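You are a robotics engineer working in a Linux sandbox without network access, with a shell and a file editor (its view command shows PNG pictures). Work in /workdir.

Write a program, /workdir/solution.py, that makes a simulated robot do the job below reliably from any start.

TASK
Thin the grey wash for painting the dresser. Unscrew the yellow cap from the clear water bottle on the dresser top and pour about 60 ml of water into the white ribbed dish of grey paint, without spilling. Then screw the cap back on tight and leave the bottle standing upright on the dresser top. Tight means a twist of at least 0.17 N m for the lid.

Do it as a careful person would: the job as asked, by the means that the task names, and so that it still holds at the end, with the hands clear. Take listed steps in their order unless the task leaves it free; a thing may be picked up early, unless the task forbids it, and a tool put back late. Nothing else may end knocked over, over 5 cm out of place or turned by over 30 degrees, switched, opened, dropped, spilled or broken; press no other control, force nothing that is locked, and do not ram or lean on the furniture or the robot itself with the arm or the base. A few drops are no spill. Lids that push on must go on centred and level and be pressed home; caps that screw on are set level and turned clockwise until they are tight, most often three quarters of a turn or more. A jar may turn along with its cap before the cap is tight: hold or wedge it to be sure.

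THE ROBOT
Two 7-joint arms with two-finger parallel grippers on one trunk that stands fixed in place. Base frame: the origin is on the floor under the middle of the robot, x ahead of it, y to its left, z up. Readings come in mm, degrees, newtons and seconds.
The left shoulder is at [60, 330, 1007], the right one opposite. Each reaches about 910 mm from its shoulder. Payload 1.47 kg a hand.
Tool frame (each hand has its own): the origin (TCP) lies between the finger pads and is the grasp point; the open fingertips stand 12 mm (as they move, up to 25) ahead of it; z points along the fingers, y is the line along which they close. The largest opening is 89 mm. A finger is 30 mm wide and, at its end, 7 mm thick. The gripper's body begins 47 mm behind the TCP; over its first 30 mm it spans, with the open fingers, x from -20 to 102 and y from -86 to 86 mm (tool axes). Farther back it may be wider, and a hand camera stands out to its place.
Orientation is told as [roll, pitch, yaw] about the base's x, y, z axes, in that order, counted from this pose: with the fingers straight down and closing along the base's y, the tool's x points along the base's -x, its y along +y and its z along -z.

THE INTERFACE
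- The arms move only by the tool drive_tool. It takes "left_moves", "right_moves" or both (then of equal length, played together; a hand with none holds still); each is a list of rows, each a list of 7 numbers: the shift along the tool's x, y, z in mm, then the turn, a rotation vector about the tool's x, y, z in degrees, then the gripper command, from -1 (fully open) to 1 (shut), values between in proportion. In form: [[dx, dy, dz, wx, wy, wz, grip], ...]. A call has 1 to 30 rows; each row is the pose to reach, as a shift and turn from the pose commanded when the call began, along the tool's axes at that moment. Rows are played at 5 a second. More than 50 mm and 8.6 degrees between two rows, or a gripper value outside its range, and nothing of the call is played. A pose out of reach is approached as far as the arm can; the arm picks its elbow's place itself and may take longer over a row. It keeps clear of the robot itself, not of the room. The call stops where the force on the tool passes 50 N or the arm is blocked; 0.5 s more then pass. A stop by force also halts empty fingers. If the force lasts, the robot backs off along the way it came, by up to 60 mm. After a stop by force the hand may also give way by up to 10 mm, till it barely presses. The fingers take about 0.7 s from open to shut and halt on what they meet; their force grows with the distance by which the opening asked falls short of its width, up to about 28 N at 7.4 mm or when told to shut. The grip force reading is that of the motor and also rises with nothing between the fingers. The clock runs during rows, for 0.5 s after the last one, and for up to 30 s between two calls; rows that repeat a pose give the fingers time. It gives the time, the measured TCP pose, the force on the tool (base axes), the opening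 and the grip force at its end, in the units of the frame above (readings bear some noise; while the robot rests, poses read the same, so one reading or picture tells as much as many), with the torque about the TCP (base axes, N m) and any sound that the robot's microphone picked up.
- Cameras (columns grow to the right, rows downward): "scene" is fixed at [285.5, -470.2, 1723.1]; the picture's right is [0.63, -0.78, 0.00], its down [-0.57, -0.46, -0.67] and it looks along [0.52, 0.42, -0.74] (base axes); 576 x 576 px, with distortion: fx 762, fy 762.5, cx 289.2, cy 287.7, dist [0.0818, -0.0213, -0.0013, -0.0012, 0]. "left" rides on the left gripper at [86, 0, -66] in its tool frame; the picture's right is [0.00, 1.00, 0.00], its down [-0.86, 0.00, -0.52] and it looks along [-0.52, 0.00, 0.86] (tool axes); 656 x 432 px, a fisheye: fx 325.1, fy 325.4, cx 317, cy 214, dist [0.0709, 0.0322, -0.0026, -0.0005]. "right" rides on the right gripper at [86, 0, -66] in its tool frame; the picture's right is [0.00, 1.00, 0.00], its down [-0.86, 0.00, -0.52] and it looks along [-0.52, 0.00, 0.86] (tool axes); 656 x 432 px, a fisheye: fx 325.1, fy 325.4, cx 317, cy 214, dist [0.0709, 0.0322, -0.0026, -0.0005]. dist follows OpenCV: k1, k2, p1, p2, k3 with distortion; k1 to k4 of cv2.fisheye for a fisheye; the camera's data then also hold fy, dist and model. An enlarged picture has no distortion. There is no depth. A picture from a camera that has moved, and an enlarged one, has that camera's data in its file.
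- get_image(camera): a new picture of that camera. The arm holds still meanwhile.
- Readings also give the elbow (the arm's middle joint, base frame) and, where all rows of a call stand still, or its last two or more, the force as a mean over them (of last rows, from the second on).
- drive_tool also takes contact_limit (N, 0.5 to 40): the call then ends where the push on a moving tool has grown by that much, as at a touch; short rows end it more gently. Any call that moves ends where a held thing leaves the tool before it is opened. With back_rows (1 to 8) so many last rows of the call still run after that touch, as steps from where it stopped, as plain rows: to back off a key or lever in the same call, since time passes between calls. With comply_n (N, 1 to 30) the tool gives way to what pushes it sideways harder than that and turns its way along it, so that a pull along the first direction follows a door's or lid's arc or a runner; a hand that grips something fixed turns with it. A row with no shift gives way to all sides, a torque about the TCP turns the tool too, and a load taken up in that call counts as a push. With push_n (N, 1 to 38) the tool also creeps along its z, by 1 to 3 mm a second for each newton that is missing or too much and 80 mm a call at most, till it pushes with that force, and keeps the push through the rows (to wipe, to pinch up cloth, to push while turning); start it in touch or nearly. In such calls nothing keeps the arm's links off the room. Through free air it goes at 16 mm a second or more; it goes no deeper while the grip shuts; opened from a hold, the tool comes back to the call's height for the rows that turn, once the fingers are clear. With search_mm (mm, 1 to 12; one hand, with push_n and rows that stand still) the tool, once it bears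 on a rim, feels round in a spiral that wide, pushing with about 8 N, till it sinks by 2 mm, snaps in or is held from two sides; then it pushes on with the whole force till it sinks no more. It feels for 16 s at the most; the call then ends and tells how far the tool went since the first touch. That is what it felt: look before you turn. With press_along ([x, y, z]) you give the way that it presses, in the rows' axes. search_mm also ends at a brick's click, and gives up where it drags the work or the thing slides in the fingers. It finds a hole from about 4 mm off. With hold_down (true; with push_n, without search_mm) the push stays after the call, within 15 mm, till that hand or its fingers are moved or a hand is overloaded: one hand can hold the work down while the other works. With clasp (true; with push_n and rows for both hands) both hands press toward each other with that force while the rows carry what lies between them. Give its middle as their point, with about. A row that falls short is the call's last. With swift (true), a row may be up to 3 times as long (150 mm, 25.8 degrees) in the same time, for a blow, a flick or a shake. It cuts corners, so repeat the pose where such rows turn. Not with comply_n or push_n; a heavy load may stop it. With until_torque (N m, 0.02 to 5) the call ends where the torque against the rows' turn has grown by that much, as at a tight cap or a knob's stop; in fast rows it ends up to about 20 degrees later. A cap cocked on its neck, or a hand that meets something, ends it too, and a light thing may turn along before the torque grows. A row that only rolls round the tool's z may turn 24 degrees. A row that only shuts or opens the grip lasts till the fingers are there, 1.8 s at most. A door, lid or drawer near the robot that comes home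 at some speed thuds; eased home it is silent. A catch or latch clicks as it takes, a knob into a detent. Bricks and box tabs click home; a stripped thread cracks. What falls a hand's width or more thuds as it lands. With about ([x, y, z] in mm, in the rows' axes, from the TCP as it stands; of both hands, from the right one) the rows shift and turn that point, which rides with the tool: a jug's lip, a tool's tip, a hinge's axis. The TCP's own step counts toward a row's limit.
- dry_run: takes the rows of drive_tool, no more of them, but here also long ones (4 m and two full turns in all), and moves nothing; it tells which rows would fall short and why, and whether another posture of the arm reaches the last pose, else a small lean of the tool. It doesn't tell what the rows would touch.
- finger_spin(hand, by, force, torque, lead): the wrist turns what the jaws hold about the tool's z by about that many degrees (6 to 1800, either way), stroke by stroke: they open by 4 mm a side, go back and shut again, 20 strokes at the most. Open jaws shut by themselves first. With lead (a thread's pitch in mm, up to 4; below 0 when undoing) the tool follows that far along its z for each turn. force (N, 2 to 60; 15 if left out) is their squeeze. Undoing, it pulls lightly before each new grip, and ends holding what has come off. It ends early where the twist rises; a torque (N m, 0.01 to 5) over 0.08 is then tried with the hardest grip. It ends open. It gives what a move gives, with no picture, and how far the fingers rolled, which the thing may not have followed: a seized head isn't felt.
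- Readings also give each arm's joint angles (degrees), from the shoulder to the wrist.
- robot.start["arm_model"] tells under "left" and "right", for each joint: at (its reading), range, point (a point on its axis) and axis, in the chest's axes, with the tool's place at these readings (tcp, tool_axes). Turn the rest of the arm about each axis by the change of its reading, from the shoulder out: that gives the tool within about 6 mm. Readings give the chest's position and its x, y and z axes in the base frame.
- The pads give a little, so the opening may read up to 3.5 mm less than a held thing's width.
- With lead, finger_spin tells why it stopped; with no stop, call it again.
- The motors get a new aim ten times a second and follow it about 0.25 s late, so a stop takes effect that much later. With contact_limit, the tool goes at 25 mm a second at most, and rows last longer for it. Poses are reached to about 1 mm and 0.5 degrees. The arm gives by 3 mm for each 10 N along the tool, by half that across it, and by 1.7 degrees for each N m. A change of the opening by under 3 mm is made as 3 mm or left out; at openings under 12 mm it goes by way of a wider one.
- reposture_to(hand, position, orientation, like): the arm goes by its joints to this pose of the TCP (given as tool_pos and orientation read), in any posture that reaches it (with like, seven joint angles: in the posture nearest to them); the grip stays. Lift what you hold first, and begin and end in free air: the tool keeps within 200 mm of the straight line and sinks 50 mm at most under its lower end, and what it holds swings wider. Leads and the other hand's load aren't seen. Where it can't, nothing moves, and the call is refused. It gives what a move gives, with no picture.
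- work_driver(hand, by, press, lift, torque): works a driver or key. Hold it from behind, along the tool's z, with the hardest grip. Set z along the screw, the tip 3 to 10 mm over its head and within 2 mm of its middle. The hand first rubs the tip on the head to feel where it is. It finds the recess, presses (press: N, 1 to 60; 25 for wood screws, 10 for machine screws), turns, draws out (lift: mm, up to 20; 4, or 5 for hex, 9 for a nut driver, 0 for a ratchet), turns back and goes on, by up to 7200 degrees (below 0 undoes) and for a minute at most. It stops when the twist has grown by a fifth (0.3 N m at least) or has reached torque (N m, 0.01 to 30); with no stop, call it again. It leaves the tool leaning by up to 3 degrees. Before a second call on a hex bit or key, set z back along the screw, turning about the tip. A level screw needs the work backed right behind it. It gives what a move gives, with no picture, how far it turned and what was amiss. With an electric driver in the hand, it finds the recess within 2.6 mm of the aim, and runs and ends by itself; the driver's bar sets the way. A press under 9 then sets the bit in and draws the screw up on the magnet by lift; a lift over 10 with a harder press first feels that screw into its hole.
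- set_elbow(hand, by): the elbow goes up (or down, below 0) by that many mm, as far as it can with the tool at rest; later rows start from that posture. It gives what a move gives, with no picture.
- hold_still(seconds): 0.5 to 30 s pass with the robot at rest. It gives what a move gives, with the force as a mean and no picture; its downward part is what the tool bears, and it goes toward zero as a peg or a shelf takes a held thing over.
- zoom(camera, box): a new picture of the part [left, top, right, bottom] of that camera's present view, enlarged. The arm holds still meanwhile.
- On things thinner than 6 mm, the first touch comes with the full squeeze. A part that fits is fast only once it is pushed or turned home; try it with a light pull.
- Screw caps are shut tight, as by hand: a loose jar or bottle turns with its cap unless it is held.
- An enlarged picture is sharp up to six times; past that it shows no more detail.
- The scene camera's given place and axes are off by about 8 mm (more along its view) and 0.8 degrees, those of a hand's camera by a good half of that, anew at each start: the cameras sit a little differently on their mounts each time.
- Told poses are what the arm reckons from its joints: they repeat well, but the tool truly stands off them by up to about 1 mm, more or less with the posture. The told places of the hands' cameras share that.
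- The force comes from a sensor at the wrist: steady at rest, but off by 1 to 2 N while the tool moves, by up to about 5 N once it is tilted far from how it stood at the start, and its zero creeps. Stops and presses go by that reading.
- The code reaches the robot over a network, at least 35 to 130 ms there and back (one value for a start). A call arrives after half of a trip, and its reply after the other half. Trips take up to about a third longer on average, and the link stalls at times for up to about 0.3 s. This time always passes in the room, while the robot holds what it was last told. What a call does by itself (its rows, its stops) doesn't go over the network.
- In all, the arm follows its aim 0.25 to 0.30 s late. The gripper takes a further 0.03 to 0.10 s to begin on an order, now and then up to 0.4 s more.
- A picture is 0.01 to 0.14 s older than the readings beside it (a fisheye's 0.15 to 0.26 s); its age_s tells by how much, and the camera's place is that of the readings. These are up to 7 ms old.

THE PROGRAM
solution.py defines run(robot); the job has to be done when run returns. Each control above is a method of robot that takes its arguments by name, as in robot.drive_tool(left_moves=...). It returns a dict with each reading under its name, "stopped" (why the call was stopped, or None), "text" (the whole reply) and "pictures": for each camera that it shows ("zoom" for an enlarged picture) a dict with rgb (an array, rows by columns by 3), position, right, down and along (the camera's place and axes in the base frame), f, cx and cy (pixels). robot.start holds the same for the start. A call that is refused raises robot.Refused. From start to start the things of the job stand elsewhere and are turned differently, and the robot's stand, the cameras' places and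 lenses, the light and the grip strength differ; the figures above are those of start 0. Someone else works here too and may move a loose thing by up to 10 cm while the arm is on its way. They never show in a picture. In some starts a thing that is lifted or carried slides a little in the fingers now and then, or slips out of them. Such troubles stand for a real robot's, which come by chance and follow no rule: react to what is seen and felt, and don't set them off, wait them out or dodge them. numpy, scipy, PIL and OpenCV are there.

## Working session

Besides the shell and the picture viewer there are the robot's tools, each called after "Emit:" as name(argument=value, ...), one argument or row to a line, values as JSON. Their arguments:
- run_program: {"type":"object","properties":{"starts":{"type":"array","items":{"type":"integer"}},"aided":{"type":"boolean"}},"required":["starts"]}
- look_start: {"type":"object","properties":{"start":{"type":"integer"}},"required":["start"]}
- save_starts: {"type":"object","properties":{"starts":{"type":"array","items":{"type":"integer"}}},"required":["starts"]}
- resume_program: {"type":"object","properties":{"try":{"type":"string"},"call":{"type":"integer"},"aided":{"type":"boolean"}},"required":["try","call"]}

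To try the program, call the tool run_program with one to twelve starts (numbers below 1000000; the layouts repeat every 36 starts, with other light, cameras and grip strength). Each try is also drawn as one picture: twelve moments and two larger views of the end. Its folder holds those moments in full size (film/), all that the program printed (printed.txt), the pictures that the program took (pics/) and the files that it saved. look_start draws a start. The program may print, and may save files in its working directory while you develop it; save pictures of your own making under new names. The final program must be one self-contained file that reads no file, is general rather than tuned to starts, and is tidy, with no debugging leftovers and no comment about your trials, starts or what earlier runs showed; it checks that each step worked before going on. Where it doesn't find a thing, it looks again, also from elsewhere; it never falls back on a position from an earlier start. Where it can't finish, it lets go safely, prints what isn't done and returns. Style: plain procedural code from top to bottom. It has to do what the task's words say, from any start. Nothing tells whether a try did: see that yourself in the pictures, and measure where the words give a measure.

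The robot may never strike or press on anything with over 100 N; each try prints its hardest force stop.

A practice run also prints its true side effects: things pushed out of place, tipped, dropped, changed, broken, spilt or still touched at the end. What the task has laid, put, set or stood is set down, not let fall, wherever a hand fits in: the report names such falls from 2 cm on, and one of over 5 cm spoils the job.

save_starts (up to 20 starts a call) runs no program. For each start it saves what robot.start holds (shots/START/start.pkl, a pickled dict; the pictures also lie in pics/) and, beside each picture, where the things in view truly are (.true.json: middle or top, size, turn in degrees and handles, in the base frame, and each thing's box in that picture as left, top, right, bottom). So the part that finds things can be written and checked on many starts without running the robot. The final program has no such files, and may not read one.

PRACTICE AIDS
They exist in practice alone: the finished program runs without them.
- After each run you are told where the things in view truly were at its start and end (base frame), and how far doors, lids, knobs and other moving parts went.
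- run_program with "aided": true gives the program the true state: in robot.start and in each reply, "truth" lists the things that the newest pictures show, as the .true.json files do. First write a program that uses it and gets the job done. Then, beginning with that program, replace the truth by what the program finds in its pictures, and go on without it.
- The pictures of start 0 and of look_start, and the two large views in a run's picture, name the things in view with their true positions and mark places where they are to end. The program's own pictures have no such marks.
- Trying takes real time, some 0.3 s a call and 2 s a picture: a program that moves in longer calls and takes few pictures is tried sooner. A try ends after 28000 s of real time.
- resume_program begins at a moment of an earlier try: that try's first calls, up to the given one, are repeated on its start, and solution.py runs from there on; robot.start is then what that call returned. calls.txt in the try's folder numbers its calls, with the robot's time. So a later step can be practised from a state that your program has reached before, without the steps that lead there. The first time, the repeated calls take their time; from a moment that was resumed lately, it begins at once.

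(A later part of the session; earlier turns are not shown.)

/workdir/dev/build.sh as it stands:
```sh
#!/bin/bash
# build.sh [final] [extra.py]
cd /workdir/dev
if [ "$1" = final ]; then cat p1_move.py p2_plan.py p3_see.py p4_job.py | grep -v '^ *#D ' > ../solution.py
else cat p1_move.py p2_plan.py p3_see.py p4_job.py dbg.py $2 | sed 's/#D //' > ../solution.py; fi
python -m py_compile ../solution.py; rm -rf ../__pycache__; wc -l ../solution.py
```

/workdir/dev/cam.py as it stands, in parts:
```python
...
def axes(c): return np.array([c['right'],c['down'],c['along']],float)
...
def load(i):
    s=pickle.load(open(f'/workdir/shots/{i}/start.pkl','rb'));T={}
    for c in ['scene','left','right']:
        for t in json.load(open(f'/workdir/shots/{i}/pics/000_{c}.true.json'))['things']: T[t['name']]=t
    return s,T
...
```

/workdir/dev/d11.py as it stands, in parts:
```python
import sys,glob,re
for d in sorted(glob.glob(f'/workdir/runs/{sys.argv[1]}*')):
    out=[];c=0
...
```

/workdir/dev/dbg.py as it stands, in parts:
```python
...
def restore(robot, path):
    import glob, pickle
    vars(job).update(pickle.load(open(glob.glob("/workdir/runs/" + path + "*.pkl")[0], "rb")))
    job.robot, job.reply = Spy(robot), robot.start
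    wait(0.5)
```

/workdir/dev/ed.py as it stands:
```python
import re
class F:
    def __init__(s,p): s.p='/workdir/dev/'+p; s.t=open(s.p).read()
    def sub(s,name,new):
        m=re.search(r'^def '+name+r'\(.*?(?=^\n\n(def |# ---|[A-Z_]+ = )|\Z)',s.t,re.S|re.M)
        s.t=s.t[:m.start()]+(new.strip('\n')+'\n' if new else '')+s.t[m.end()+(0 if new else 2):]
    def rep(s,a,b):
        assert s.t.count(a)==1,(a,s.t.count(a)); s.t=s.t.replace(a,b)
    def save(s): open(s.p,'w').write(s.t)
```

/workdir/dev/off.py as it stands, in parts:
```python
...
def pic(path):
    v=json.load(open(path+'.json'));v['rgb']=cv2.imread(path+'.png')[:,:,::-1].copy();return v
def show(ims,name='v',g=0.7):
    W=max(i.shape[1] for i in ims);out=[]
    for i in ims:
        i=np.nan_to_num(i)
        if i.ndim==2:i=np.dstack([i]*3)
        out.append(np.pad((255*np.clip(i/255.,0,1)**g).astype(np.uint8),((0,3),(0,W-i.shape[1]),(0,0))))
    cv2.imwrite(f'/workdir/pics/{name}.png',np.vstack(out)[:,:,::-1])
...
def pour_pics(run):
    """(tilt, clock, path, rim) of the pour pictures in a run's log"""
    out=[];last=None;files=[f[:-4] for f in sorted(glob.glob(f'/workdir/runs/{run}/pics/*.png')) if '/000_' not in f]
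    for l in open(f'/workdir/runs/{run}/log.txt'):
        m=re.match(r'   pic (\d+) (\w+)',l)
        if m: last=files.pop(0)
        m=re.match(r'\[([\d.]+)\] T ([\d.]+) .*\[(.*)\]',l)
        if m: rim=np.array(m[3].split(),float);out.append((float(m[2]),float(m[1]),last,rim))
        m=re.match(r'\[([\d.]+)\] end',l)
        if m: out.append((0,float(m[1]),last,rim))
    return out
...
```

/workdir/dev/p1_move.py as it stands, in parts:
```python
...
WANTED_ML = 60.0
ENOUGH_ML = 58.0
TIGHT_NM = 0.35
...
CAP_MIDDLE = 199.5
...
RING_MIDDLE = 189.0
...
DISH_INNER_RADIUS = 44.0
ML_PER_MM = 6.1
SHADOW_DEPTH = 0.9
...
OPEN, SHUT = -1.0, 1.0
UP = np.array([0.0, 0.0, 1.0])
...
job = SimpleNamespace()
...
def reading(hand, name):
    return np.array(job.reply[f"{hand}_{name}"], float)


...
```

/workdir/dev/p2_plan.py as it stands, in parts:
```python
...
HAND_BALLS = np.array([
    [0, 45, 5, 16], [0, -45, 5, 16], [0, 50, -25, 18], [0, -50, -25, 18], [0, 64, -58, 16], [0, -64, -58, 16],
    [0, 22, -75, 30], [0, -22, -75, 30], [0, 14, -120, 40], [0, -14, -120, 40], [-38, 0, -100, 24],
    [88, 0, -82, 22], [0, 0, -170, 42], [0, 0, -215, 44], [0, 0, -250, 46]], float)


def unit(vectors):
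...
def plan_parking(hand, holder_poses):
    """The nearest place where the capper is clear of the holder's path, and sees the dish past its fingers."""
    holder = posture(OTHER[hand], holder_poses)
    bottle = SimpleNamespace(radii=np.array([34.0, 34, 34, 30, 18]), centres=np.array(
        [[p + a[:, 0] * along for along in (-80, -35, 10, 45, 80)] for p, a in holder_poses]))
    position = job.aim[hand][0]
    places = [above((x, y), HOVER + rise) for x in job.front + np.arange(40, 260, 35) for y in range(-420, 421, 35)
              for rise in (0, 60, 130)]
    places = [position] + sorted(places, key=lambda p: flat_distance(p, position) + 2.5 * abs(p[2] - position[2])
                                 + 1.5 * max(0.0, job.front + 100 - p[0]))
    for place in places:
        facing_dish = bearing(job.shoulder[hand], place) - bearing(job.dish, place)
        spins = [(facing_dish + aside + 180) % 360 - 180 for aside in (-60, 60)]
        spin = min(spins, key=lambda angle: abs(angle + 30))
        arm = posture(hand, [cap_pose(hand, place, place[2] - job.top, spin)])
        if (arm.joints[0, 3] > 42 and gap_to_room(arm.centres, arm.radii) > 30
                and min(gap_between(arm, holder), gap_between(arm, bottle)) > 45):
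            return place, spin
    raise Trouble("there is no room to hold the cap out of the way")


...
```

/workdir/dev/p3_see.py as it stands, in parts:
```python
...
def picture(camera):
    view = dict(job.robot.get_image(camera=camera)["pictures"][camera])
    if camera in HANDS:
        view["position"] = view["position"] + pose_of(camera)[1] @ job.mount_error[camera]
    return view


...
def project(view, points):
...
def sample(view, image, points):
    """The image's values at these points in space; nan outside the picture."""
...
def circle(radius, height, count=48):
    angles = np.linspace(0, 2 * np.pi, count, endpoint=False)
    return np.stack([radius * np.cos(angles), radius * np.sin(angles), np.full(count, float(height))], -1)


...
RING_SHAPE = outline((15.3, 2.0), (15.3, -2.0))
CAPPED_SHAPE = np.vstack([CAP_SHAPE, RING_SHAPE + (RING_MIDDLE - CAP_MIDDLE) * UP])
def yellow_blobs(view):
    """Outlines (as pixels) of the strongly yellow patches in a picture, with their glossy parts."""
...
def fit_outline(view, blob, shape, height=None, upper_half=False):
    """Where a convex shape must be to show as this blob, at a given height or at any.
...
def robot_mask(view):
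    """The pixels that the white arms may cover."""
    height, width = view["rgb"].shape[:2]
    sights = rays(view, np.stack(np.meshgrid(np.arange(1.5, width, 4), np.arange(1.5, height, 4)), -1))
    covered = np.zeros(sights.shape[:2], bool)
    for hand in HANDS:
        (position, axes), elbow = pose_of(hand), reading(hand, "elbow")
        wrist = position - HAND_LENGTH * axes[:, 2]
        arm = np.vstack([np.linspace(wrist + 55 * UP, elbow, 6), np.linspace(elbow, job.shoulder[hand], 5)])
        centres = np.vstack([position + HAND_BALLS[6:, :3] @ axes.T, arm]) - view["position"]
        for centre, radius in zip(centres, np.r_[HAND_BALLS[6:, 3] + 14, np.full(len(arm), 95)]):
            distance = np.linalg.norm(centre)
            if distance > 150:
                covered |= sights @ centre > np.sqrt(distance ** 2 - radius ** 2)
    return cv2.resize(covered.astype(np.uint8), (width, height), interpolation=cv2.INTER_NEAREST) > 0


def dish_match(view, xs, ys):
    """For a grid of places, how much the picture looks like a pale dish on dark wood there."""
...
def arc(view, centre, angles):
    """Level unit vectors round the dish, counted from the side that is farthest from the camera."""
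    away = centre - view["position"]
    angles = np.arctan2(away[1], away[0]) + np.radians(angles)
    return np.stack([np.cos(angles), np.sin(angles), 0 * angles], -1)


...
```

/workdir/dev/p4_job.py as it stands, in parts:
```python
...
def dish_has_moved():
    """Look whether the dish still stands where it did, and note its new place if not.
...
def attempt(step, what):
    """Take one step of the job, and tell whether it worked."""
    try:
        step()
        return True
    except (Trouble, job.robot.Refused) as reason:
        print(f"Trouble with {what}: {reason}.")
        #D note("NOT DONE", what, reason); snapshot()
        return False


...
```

View /workdir/pics/v.png

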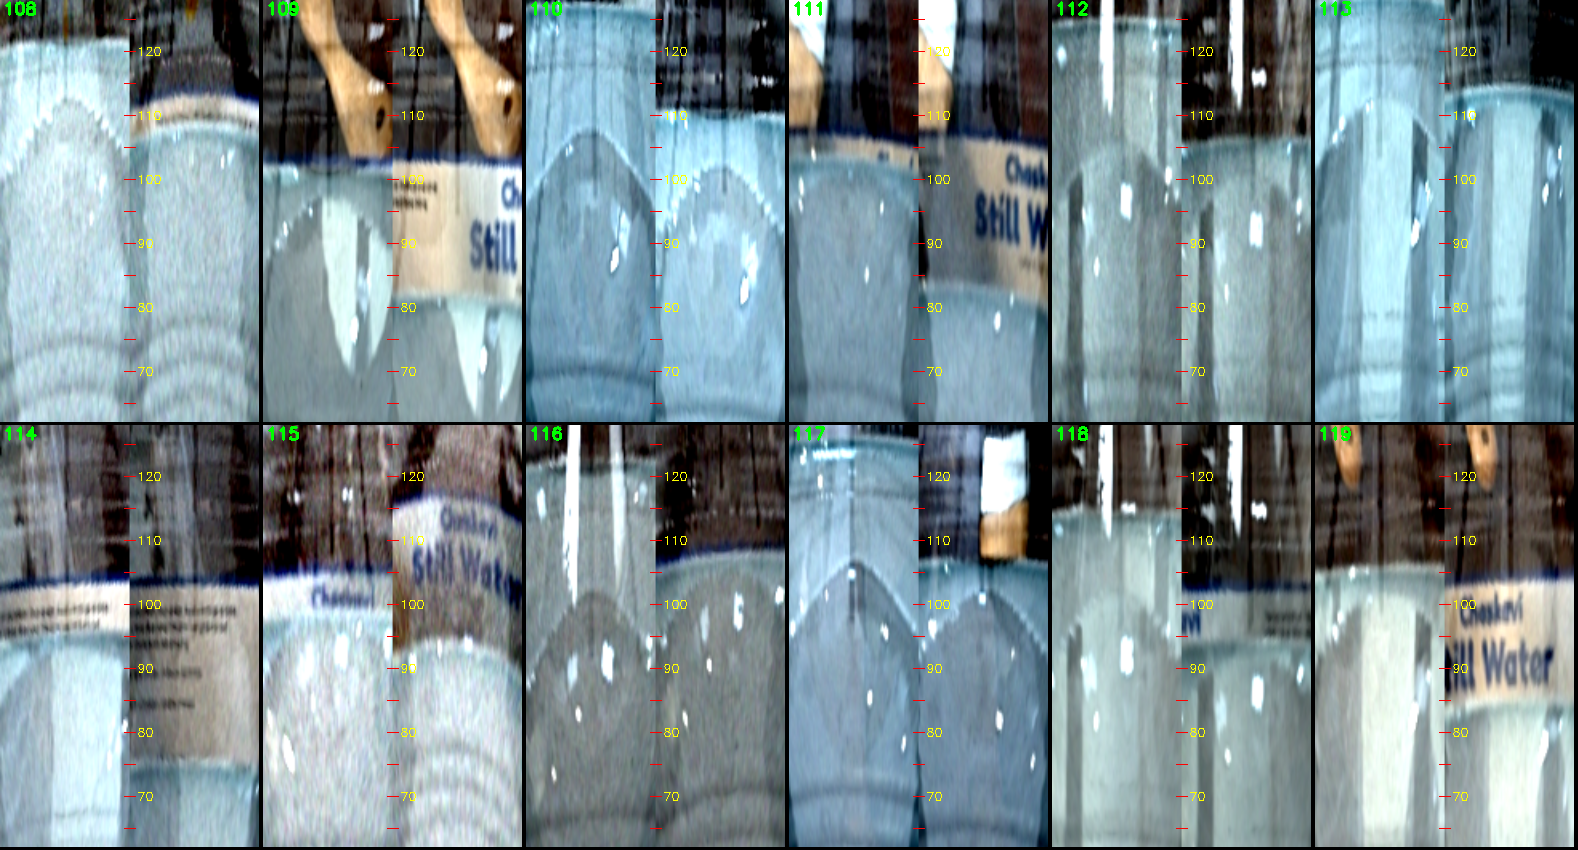

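```bash
cd /workdir/dev; grep -n "dish\|scene" ../runs/028_start112/log.txt | cut -c1-200 | head -30; grep -c "dish now" ../runs/0{20,21,23,26,28}*/log.txt | grep -v ":0"; ls ../runs/028_start112/pics | grep scene.png
```

```text
3:   pic 4 scene
4:[1.6] dish seen {'left': array([583.4, -24.3]), 'right': array([581.2, -26.2]), 'scene': array([588.2, -56.4])}
22:[33.9] dish by left None last [583.4 -24.3]
23:   pic 35 scene
24:[33.9] dish by scene None last [588.2 -56.4]
25:[33.9] dish now scene [585.8 -24.5] was [588.2 -56.4]
40:[90.0] dish by left [585.  -19.8] last None
48:[98.0] dish by left None last [585.  -19.8]
49:   pic 68 scene
50:[98.0] dish by scene None last [585.8 -24.5]
51:[98.0] dish now scene [590.5 -57.5] was [585.8 -24.5]
59:[122.7] dish by left [584.2 -19.8] last None
61:[123.8] dish by left [583.1 -23.3] last [584.2 -19.8]
69:[132.4] dish by left [582.4 -16.4] last [583.1 -23.3]
72:[135.7] dish [584.4 -26.2] [578.7 -13.2] [580.5 -16.5 912.5] p[499.   19.  976.8] o[-90.3  44.9 150. ] F[-2.3, -2.2, -4.8] T[-0.03, -0.16, -0.15] w59.1 q[  11    6   16  142  141   63 -116]
../runs/023_start72/log.txt:1
../runs/023_start73/log.txt:1
../runs/023_start74/log.txt:1
../runs/023_start75/log.txt:1
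../runs/023_start76/log.txt:1
../runs/023_start77/log.txt:1
../runs/023_start79/log.txt:1
../runs/028_start112/log.txt:2
000_scene.png
004_scene.png
040_scene.png
081_scene.png
```

```bash
cd /workdir/dev; python - <<'EOF'
exec(open('off.py').read())
ims=[]
for n in ('004','040','081'):
    v=pic(f'/workdir/runs/028_start112/pics/{n}_scene')
    im=v['rgb'].copy()
    c=project(v,[[582,-20,888]])[0].astype(int)
    im=cv2.resize(im,None,fx=3,fy=3,interpolation=cv2.INTER_CUBIC)
    for xy,col in (((588,-56),(255,0,0)),((586,-24.5),(0,255,0))):
        for h in (0,50):
            for p in project(v,circle(50,863+h,24)+[*xy,0]): cv2.circle(im,tuple((p*3+1).astype(int)),1,col,-1)
    ims.append(im[max(0,c[1]*3-240):c[1]*3+240,max(0,c[0]*3-240):c[0]*3+240])
show([np.hstack(ims)],g=0.8)
EOF
```

```text
(no output)
```

View /workdir/pics/v.png

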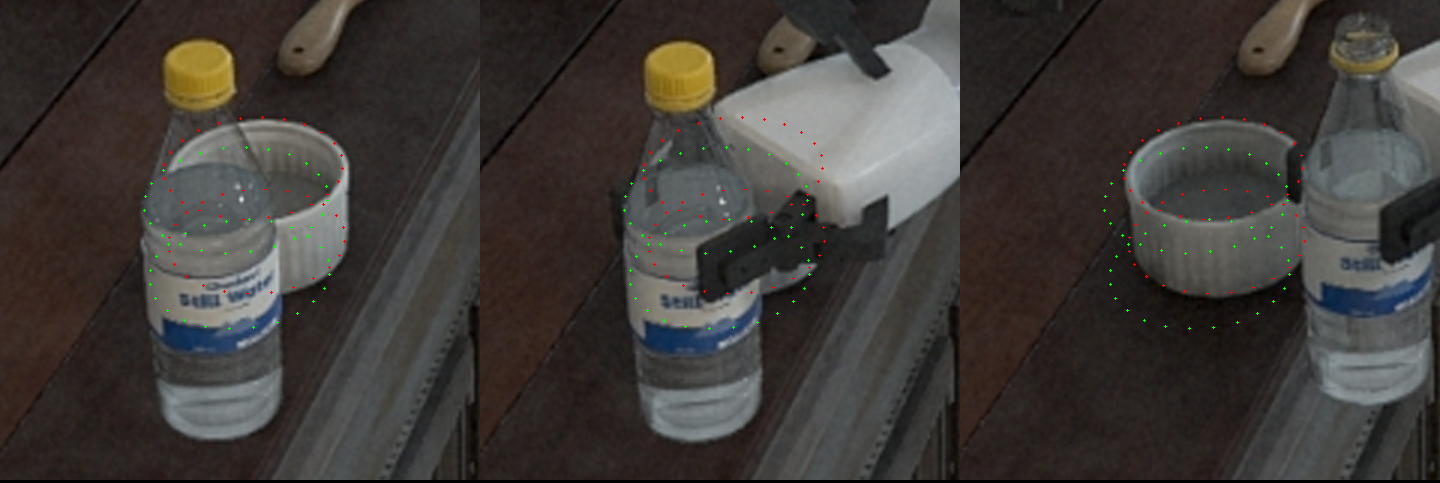

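```bash
cd /workdir/dev; python - <<'EOF'
from ed import F
f=F('p2_plan.py')
f.rep('''[0, 0, -215, 44], [0, 0, -250, 46]], float)
''','''[0, 0, -215, 44], [0, 0, -250, 46]], float)
BOTTLE_BALLS = np.array([[-80, 0, 0, 34], [-35, 0, 0, 34], [10, 0, 0, 34], [45, 0, 0, 30], [80, 0, 0, 18]], float)
''')
f.rep('''    bottle = SimpleNamespace(radii=np.array([34.0, 34, 34, 30, 18]), centres=np.array(
        [[p + a[:, 0] * along for along in (-80, -35, 10, 45, 80)] for p, a in holder_poses]))
''','''    bottle = SimpleNamespace(radii=BOTTLE_BALLS[:, 3],
                             centres=np.array([p + BOTTLE_BALLS[:, :3] @ a.T for p, a in holder_poses]))
''')
f.save()
f=F('p3_see.py')
f.rep('''    """The pixels that the white arms may cover."""''','''    """The pixels that the white arms, and a bottle that they hold, may cover."""''')
f.rep('''        centres = np.vstack([position + HAND_BALLS[6:, :3] @ axes.T, arm]) - view["position"]
        for centre, radius in zip(centres, np.r_[HAND_BALLS[6:, 3] + 14, np.full(len(arm), 95)]):
''','''        holds_bottle = job.grip[hand] == SHUT and reading(hand, "width") > 45
        balls = np.vstack([HAND_BALLS[6:], BOTTLE_BALLS[:3]]) if holds_bottle else HAND_BALLS[6:]
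        centres = np.vstack([position + balls[:, :3] @ axes.T, arm]) - view["position"]
        for centre, radius in zip(centres, np.r_[balls[:, 3] + 14, np.full(len(arm), 95)]):
''')
f.save()
f=F('p4_job.py')
f.rep("except (Trouble, job.robot.Refused) as reason:","except (Trouble, ValueError, job.robot.Refused) as reason:")
f.save()
EOF
ls ../runs/028_start112/*.pkl
cat > x6.py <<'EOF'

def run(robot):
    restore(robot, "028_start112/bring_to_work")
    print(job.dish, dish_has_moved(), job.dish, job.dish_seen)
    v = picture("scene")
    im = v["rgb"].copy(); im[robot_mask(v)] //= 3
    cv2.imwrite("mask.png", im[:, :, ::-1])
    xs, ys = (np.arange(m - 130, m + 130, 3.0) for m in job.dish)
    print(dish_match(v, xs, ys).max())
EOF
./build.sh dbg x6.py
```

```text
../runs/028_start112/bring_to_work_33.pkl
../runs/028_start112/pour_58.pkl
../runs/028_start112/recap_211.pkl
1620 ../solution.py
```

Emit:
resume_program(
  try="028_start112",
  call=33,
)

```text
start 112: the program ran to its end; ended at 35 s after 4 calls; force stops 0; side effects: water is still touched; picture: runs/029_start112/film.png
truly, at the start (base frame, mm): water bottle middle [554.0, 110.0, 964.0], turned -138.0 degrees; paint dish middle [582.0, -20.0, 888.0], turned -28.0 degrees; lid middle [554.0, 110.0, 1063.0], turned -138.0 degrees
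truly, at the end (base frame, mm): water bottle middle [553.0, 111.0, 964.0], turned -136.0 degrees; paint dish middle [582.0, -20.0, 888.0], turned -28.0 degrees; lid middle [553.0, 111.0, 1063.0], turned -136.0 degrees; long drawer middle [692.0, 0.0, 692.0], slid to 0.0 (shut 0.0, open 300.0); paint brush middle [625.0, -300.0, 871.0], turned -90.0 degrees
truly, parts that move: long drawer slides from 0 (shut) to 300 (open) mm: 0 at the start, 0 to 0 on the way, 0 at the end
[582.1 -25.1] False [582.1 -25.1] {'left': array([583.4, -24.3]), 'right': array([581.2, -26.2]), 'scene': array([588.2, -56.4])}
0.3483040928840637
```

```bash
cd /workdir/dev; ./build.sh final; cp ../solution.py final_v3.py; grep -n "note(\|#D\|open(\|truth" ../solution.py
```

```text
1481 ../solution.py
```

Emit:
run_program(
  starts=[120,121,122,123,124,125,126,127,128,129,130,131],
)

```text
start 120: the program ran to its end; ended at 322 s after 251 calls; force stops 0; side effects: none; picture: runs/030_start120/film.png
truly, at the start (base frame, mm): water bottle middle [734.0, -7.0, 964.0], turned -135.0 degrees; paint dish middle [534.0, 150.0, 888.0], turned 135.0 degrees; lid middle [734.0, -7.0, 1063.0], turned -135.0 degrees
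truly, at the end (base frame, mm): water bottle middle [536.0, -21.0, 964.0], turned -135.0 degrees; paint dish middle [534.0, 150.0, 888.0], turned 135.0 degrees; lid middle [536.0, -21.0, 1063.0], turned -130.0 degrees; paint brush middle [610.0, -248.0, 871.0], turned -90.0 degrees
truly, parts that move: long drawer slides from 0 (shut) to 300 (open) mm: 0 at the start, 0 to 0 on the way, 0 at the end; keepsake box lid turns from 0 (shut) to 100 (open) degrees: -0 at the start, -0 to -0 on the way, -0 at the end
Poured about 58 ml.
The cap is on and tight.

start 121: the program ran to its end; ended at 398 s after 292 calls; force stops 0; side effects: none; picture: runs/030_start121/film.png
truly, at the start (base frame, mm): water bottle middle [471.0, 223.0, 964.0], turned 89.0 degrees; paint dish middle [650.0, -148.0, 888.0], turned 178.0 degrees; lid middle [471.0, 223.0, 1063.0], turned 89.0 degrees
truly, at the end (base frame, mm): water bottle middle [532.0, -15.0, 964.0], turned 85.0 degrees; paint dish middle [650.0, -148.0, 888.0], turned 178.0 degrees; lid middle [532.0, -15.0, 1063.0], turned 97.0 degrees
truly, parts that move: long drawer slides from 0 (shut) to 300 (open) mm: 0 at the start, 0 to 0 on the way, 0 at the end; keepsake box lid turns from 0 (shut) to 100 (open) degrees: -0 at the start, -0 to -0 on the way, -0 at the end
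The bottle has slid in the fingers.
The bottle has slid in the fingers.
Poured about 61 ml.
The cap is on and tight.

start 122: the program ran to its end; ended at 336 s after 253 calls; force stops 0; side effects: none; picture: runs/030_start122/film.png
truly, at the start (base frame, mm): water bottle middle [524.0, 146.0, 964.0], turned 69.0 degrees; paint dish middle [744.0, -69.0, 888.0], turned 60.0 degrees; lid middle [524.0, 146.0, 1063.0], turned 69.0 degrees; paint brush middle [560.0, -317.0, 871.0], turned -90.0 degrees
truly, at the end (base frame, mm): water bottle middle [523.0, 148.0, 964.0], turned 63.0 degrees; paint dish middle [744.0, -69.0, 888.0], turned 60.0 degrees; lid middle [523.0, 148.0, 1063.0], turned 71.0 degrees; paint brush middle [560.0, -317.0, 871.0], turned -90.0 degrees; dinner candle middle [740.0, 434.0, 1089.0], turned -90.0 degrees
truly, parts that move: long drawer slides from 0 (shut) to 300 (open) mm: 0 at the start, 0 to 0 on the way, 0 at the end
Poured about 59 ml.
The cap is on and tight.

start 123: the program ran to its end; ended at 333 s after 243 calls; force stops 0; side effects: none; picture: runs/030_start123/film.png
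truly, at the start (base frame, mm): water bottle middle [631.0, 324.0, 964.0], turned 54.0 degrees; paint dish middle [648.0, 134.0, 888.0], turned 82.0 degrees; lid middle [631.0, 324.0, 1063.0], turned 54.0 degrees
truly, at the end (base frame, mm): water bottle middle [634.0, 333.0, 964.0], turned 49.0 degrees; paint dish middle [649.0, 134.0, 888.0], turned 82.0 degrees; lid middle [634.0, 333.0, 1063.0], turned 59.0 degrees; paint brush middle [660.0, -105.0, 871.0], turned -90.0 degrees
truly, parts that move: long drawer slides from 0 (shut) to 300 (open) mm: 0 at the start, 0 to 0 on the way, 0 at the end; left small drawer slides from 0 (shut) to 300 (open) mm: 0 at the start, 0 to 0 on the way, 0 at the end; lamp knob turns from 0 (shut) to 90 (open) degrees: 0 at the start, 0 to 0 on the way, 0 at the end
Poured about 58 ml.
The cap is on and tight.

start 124: the program ran to its end; ended at 344 s after 249 calls; force stops 0; side effects: none; picture: runs/030_start124/film.png
truly, at the start (base frame, mm): water bottle middle [578.0, 403.0, 964.0], turned -37.0 degrees; paint dish middle [666.0, 166.0, 888.0], turned 148.0 degrees; lid middle [578.0, 403.0, 1063.0], turned -37.0 degrees; paint brush middle [610.0, -116.0, 871.0], turned -90.0 degrees
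truly, at the end (base frame, mm): water bottle middle [540.0, 19.0, 964.0], turned -55.0 degrees; paint dish middle [666.0, 166.0, 888.0], turned 148.0 degrees; lid middle [540.0, 19.0, 1063.0], turned -50.0 degrees; paint brush middle [610.0, -116.0, 871.0], turned -90.0 degrees
truly, parts that move: lamp knob turns from 0 (shut) to 90 (open) degrees: 0 at the start, 0 to 0 on the way, 0 at the end; left small drawer slides from 0 (shut) to 300 (open) mm: 0 at the start, 0 to 0 on the way, 0 at the end; long drawer slides from 0 (shut) to 300 (open) mm: 0 at the start, 0 to 0 on the way, 0 at the end; keepsake box lid turns from 0 (shut) to 100 (open) degrees: -0 at the start, -0 to -0 on the way, -0 at the end
Poured about 60 ml.
The cap is on and tight.

start 125: the program ran to its end; ended at 345 s after 253 calls; force stops 0; side effects: none; picture: runs/030_start125/film.png
truly, at the start (base frame, mm): water bottle middle [614.0, 362.0, 964.0], turned -72.0 degrees; paint dish middle [736.0, 31.0, 888.0], turned -149.0 degrees; lid middle [614.0, 362.0, 1063.0], turned -72.0 degrees
truly, at the end (base frame, mm): water bottle middle [577.0, -43.0, 964.0], turned -91.0 degrees; paint dish middle [736.0, 31.0, 888.0], turned -149.0 degrees; lid middle [577.0, -43.0, 1063.0], turned -86.0 degrees; paint brush middle [610.0, -221.0, 871.0], turned -90.0 degrees
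truly, parts that move: lamp knob turns from 0 (shut) to 90 (open) degrees: 0 at the start, 0 to 0 on the way, 0 at the end; left small drawer slides from 0 (shut) to 300 (open) mm: 0 at the start, 0 to 0 on the way, 0 at the end; long drawer slides from 0 (shut) to 300 (open) mm: 0 at the start, 0 to 0 on the way, 0 at the end; keepsake box lid turns from 0 (shut) to 100 (open) degrees: -0 at the start, -0 to -0 on the way, -0 at the end
Poured about 61 ml.
The cap is on and tight.

start 126: the program ran to its end; ended at 404 s after 278 calls; force stops 0; side effects: none; picture: runs/030_start126/film.png
truly, at the start (base frame, mm): water bottle middle [744.0, 348.0, 964.0], turned 89.0 degrees; paint dish middle [767.0, -74.0, 888.0], turned -148.0 degrees
truly, at the end (base frame, mm): water bottle middle [589.0, -68.0, 964.0], turned 65.0 degrees; paint dish middle [767.0, -74.0, 888.0], turned -148.0 degrees; lid middle [588.0, -68.0, 1063.0], turned 75.0 degrees
truly, parts that move: lamp knob turns from 0 (shut) to 90 (open) degrees: 0 at the start, 0 to 0 on the way, 0 at the end; left small drawer slides from 0 (shut) to 300 (open) mm: 0 at the start, 0 to 0 on the way, 0 at the end; long drawer slides from 0 (shut) to 300 (open) mm: 0 at the start, 0 to 0 on the way, 0 at the end; keepsake box lid turns from 0 (shut) to 100 (open) degrees: -0 at the start, -0 to -0 on the way, -0 at the end
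Poured about 59 ml.
The cap is on and tight.

start 127: the program ran to its end; ended at 424 s after 294 calls; force stops 0; side effects: none; picture: runs/030_start127/film.png
truly, at the start (base frame, mm): water bottle middle [740.0, 102.0, 964.0], turned 12.0 degrees; paint dish middle [699.0, -54.0, 888.0], turned -107.0 degrees; lid middle [740.0, 102.0, 1063.0], turned 12.0 degrees
truly, at the end (base frame, mm): water bottle middle [586.0, 40.0, 964.0], turned 15.0 degrees; paint dish middle [699.0, -54.0, 888.0], turned -107.0 degrees; lid middle [586.0, 40.0, 1063.0], turned 30.0 degrees; paint brush middle [585.0, -300.0, 871.0], turned -90.0 degrees
truly, parts that move: long drawer slides from 0 (shut) to 300 (open) mm: 0 at the start, 0 to 0 on the way, 0 at the end
Poured about 60 ml.
The cap is on and tight.

start 128: the program ran to its end; ended at 331 s after 257 calls; force stops 0; side effects: none; picture: runs/030_start128/film.png
truly, at the start (base frame, mm): water bottle middle [687.0, 123.0, 964.0], turned 173.0 degrees; paint dish middle [585.0, -72.0, 888.0], turned -126.0 degrees; lid middle [687.0, 123.0, 1063.0], turned 173.0 degrees
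truly, at the end (base frame, mm): water bottle middle [494.0, -1.0, 964.0], turned 147.0 degrees; paint dish middle [585.0, -72.0, 888.0], turned -126.0 degrees; lid middle [494.0, -1.0, 1063.0], turned 153.0 degrees; paint brush middle [560.0, -337.0, 871.0], turned -90.0 degrees
truly, parts that move: long drawer slides from 0 (shut) to 300 (open) mm: 0 at the start, 0 to 0 on the way, 0 at the end; keepsake box lid turns from 0 (shut) to 100 (open) degrees: -0 at the start, -0 to -0 on the way, -0 at the end
Poured about 60 ml.
The cap is on and tight.

start 129: the program ran to its end; ended at 350 s after 264 calls; force stops 0; side effects: none; picture: runs/030_start129/film.png
truly, at the start (base frame, mm): water bottle middle [696.0, 238.0, 964.0], turned 54.0 degrees; paint dish middle [772.0, -237.0, 888.0], turned -104.0 degrees; lid middle [696.0, 238.0, 1063.0], turned 54.0 degrees
truly, at the end (base frame, mm): water bottle middle [586.0, 65.0, 964.0], turned 55.0 degrees; paint dish middle [772.0, -237.0, 888.0], turned -104.0 degrees; lid middle [586.0, 65.0, 1063.0], turned 58.0 degrees
truly, parts that move: long drawer slides from 0 (shut) to 300 (open) mm: 0 at the start, 0 to 0 on the way, 0 at the end; keepsake box lid turns from 0 (shut) to 100 (open) degrees: -0 at the start, -0 to -0 on the way, -0 at the end
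Poured about 60 ml.
The cap is on and tight.

start 130: the program ran to its end; ended at 337 s after 246 calls; force stops 0; side effects: none; picture: runs/030_start130/film.png
truly, at the start (base frame, mm): water bottle middle [842.0, 47.0, 964.0], turned 94.0 degrees; paint dish middle [809.0, -186.0, 888.0], turned -133.0 degrees; paint brush middle [610.0, -310.0, 871.0], turned -90.0 degrees
truly, at the end (base frame, mm): water bottle middle [576.0, 43.0, 964.0], turned 115.0 degrees; paint dish middle [809.0, -186.0, 888.0], turned -133.0 degrees; lid middle [576.0, 43.0, 1063.0], turned 121.0 degrees; paint brush middle [610.0, -310.0, 871.0], turned -90.0 degrees
truly, parts that move: keepsake box lid turns from 0 (shut) to 100 (open) degrees: -0 at the start, -0 to -0 on the way, -0 at the end; long drawer slides from 0 (shut) to 300 (open) mm: 0 at the start, 0 to 0 on the way, 0 at the end
Poured about 59 ml.
The cap is on and tight.

start 131: the program ran to its end; ended at 321 s after 244 calls; force stops 0; side effects: none; picture: runs/030_start131/film.png
truly, at the start (base frame, mm): water bottle middle [678.0, 35.0, 964.0], turned -87.0 degrees; paint dish middle [785.0, 72.0, 888.0], turned -175.0 degrees; lid middle [678.0, 35.0, 1063.0], turned -88.0 degrees
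truly, at the end (base frame, mm): water bottle middle [629.0, 162.0, 964.0], turned -72.0 degrees; paint dish middle [785.0, 72.0, 888.0], turned -176.0 degrees; lid middle [629.0, 162.0, 1063.0], turned -59.0 degrees
truly, parts that move: long drawer slides from 0 (shut) to 300 (open) mm: 0 at the start, 0 to 0 on the way, 0 at the end; keepsake box lid turns from 0 (shut) to 100 (open) degrees: -0 at the start, -0 to -0 on the way, -0 at the end
Poured about 60 ml.
The cap is on and tight.
```

```bash
cd /workdir/dev; python d10.py 030; python - <<'EOF'
import json,glob
for n in (15,23):
    for f in glob.glob(f'/workdir/shots/{n}/pics/*scene*.true.json')+glob.glob(f'/workdir/shots/{n}/*scene*.true.json'):
        d=json.load(open(f)); 
        for x in (d if isinstance(d,list) else d.get('things',d)):
            if 'dish' in str(x)[:60]: print(n,x)
EOF
```

```text
15 {'name': 'paint dish', 'centre': [648.0, 134.0, 888.0], 'size': [100.0, 98.0, 50.0], 'yaw': 82.0, 'tilt': 0, 'foot_top_z': [863.0, 913.0], 'box': [323, 416, 401, 501]}
23 {'name': 'paint dish', 'centre': [785.0, 72.0, 888.0], 'size': [100.0, 98.0, 50.0], 'yaw': -175.0, 'tilt': 0, 'foot_top_z': [863.0, 913.0], 'box': [323, 365, 401, 445]}
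```

View /workdir/pics/v.png

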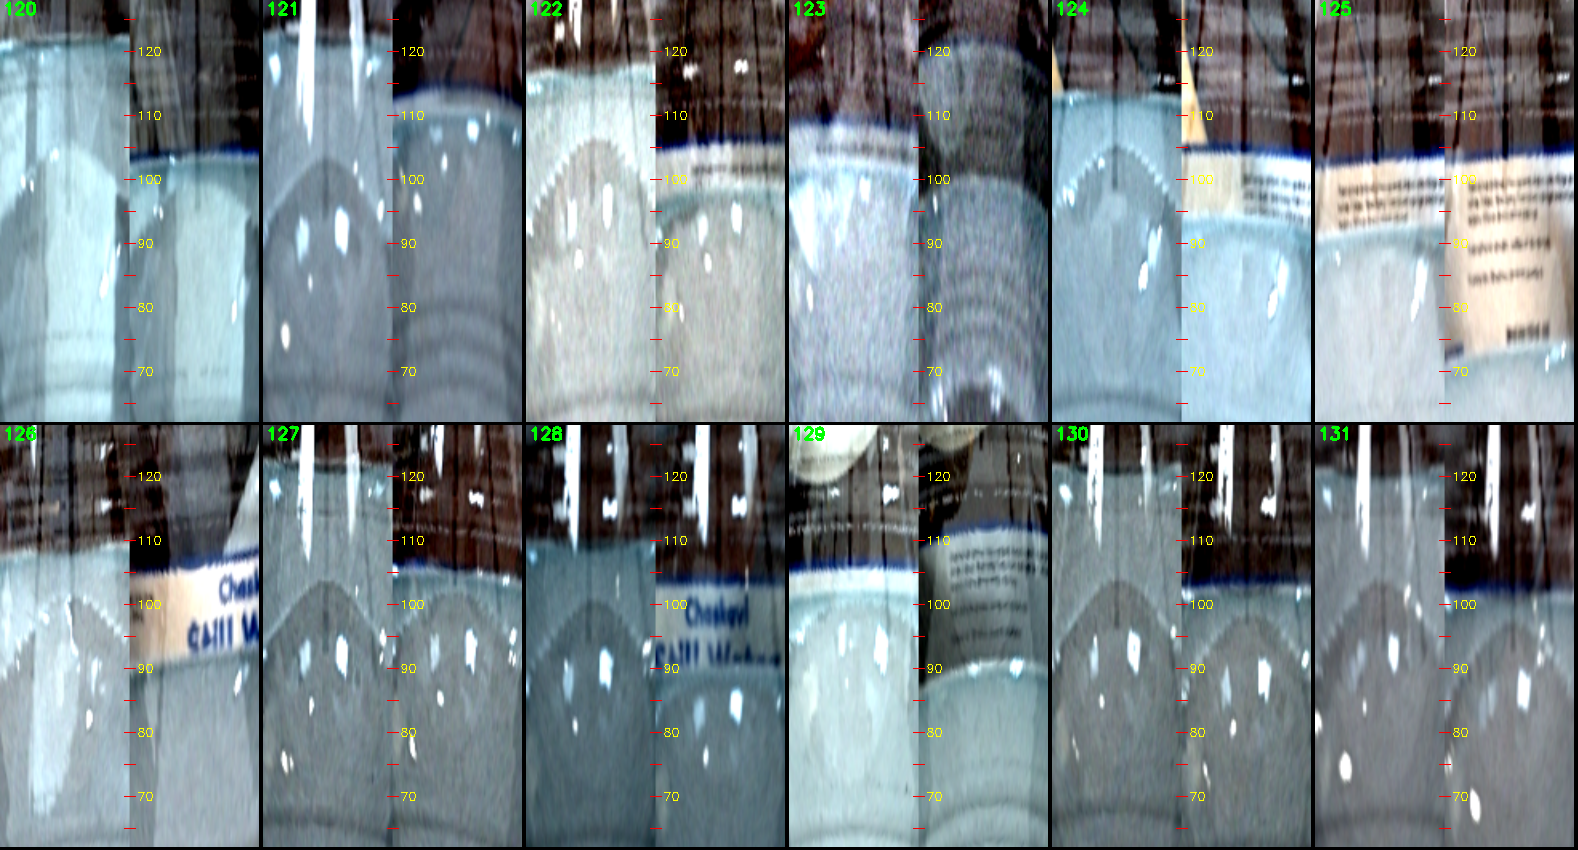

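View /workdir/runs/030_start123/film.png

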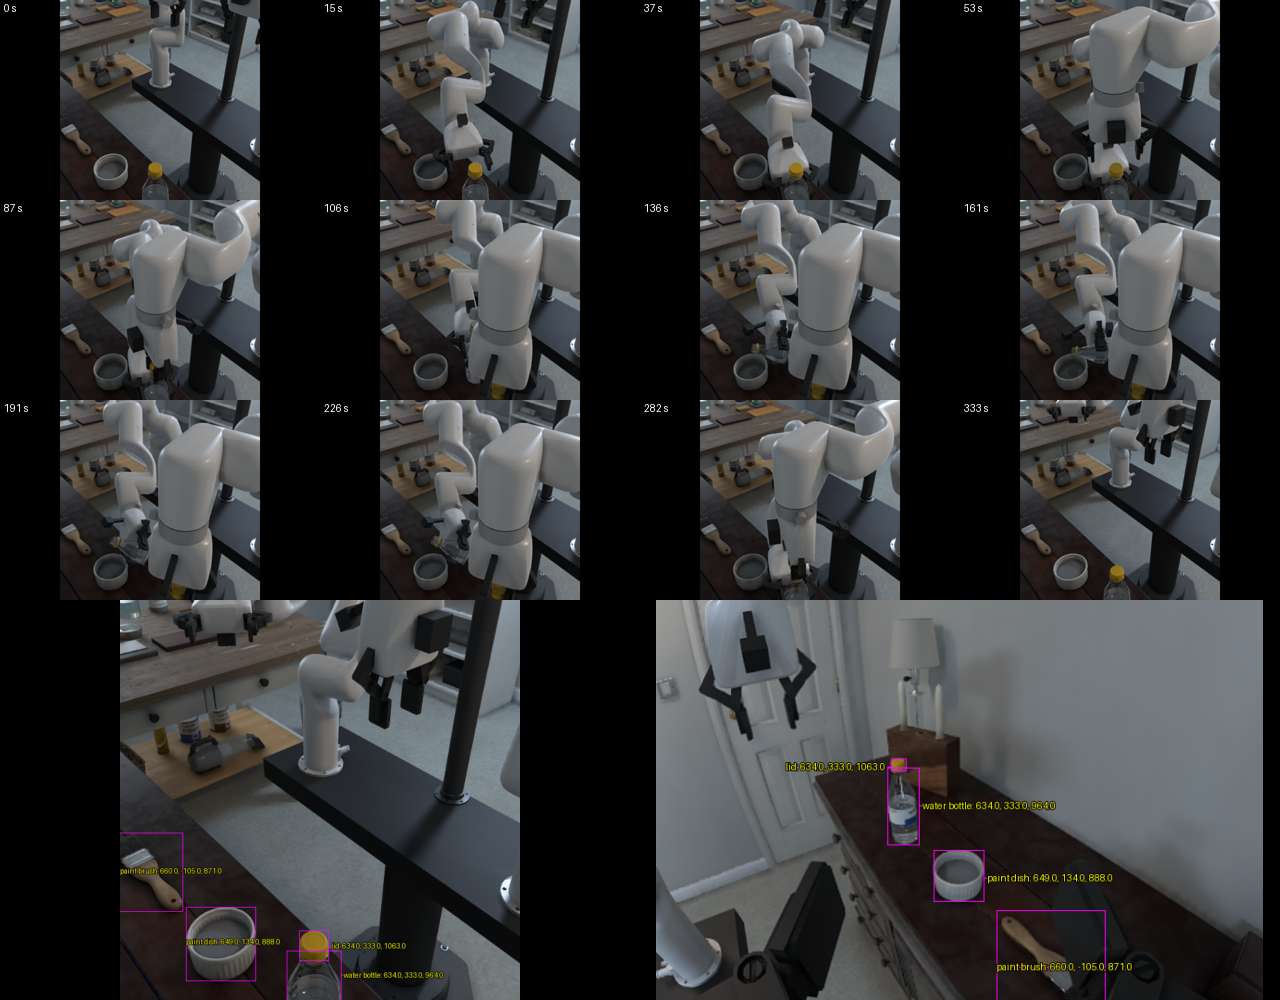

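```bash
cd /workdir/dev; cat > d13.py <<'EOF'
# pour check from pictures of the free-standing bottle (hand 30 mm over the grip), before and after
exec(open('off.py').read())
H=np.arange(134,62,-0.25)
def strip(v,capped):
    sh,h=(CAPPED_SHAPE,CAP_MIDDLE) if capped else (RING_SHAPE,RING_MIDDLE)
    fits=[fit_outline(v,b,sh) for b in yellow_blobs(v) if not b.cut and b.area>500]
    fits=[f for f in fits if f[1]<0.8 and abs(f[0][2]-863-h)<15]
    if not fits: return None
    c=min(fits,key=lambda f:f[1])[0]
    pts=c+30.5*arc(v,c,np.arange(-40,40.1,1.0))+(H[:,None,None]-h)*UP
    return np.nan_to_num(sample(v,v['rgb'],pts))
ims=[]
for d in sorted(glob.glob(f'/workdir/runs/{sys.argv[1]}*')):
    V=[(f,json.load(open(f[:-4]+'.json'))) for f in sorted(glob.glob(d+'/pics/*.png')) if '/000_' not in f and 'scene' not in f]
    tilted=[i for i,(f,v) in enumerate(V) if abs(v['right'][2])>0.6]
    hand=V[tilted[0]][0].split('_')[-1]
    S=[(i,f) for i,(f,v) in enumerate(V) if f.endswith(hand) and abs(v['right'][2])<0.03 and abs(v['along'][2]+0.52)<0.04 and abs(v['position'][2]-863-226)<2.5]
    pair=[]
    for seq,capped in (([f for i,f in S if i<tilted[0]][::-1],True),([f for i,f in S if i>tilted[-1]],False)):
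        for f in seq:
            s=strip(pic(f[:-4]),capped)
            if s is not None: pair.append(s);break
    if len(pair)<2: print(d,'no pair');continue
    im=np.hstack(pair);im=np.clip((im-np.percentile(im,3))/(np.percentile(im,97)-np.percentile(im,3))*255,0,255)
    im=cv2.resize(im,None,fx=1.6,fy=1.6)
    for h in range(65,134,5):
        y=int((134-h)/0.25*1.6);im[y,124:136]=[255,0,0]
        if h%10==0: cv2.putText(im,str(h),(137,y+4),0,0.4,(255,255,0))
    cv2.putText(im,d.split('start')[-1],(3,14),0,0.55,(0,255,0),2)
    ims.append(np.pad(im,((0,0),(0,4),(0,0))))
while len(ims)%6: ims.append(ims[0]*0)
show([np.hstack(ims[i:i+6]) for i in range(0,len(ims),6)],g=0.9)
EOF
python d13.py 030
```

```text
(no output)
```

View /workdir/pics/v.png

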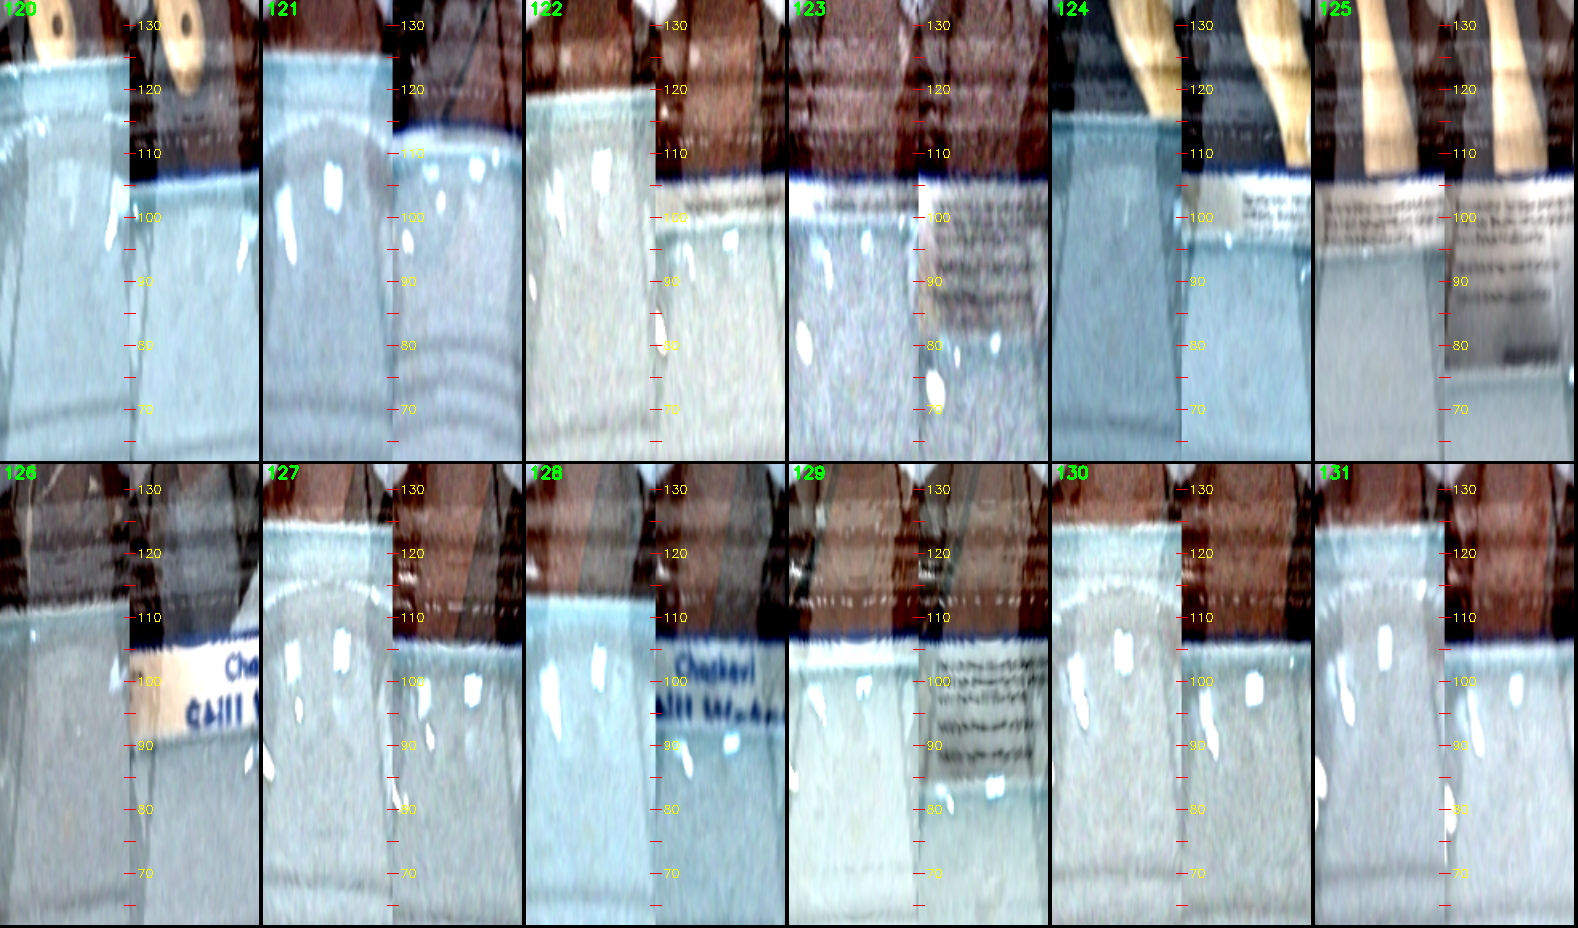

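```bash
cd /workdir/dev; sed -i 's/^ML_PER_MM = 6.1/ML_PER_MM = 6.0/; s/^ENOUGH_ML = 58.0/ENOUGH_ML = 58.5/' p1_move.py; ./build.sh final; diff final_v3.py ../solution.py; cp ../solution.py final_v4.py
```

```text
1481 ../solution.py
18c18
< ENOUGH_ML = 58.0
---
> ENOUGH_ML = 58.5
34c34
< ML_PER_MM = 6.1
---
> ML_PER_MM = 6.0
```

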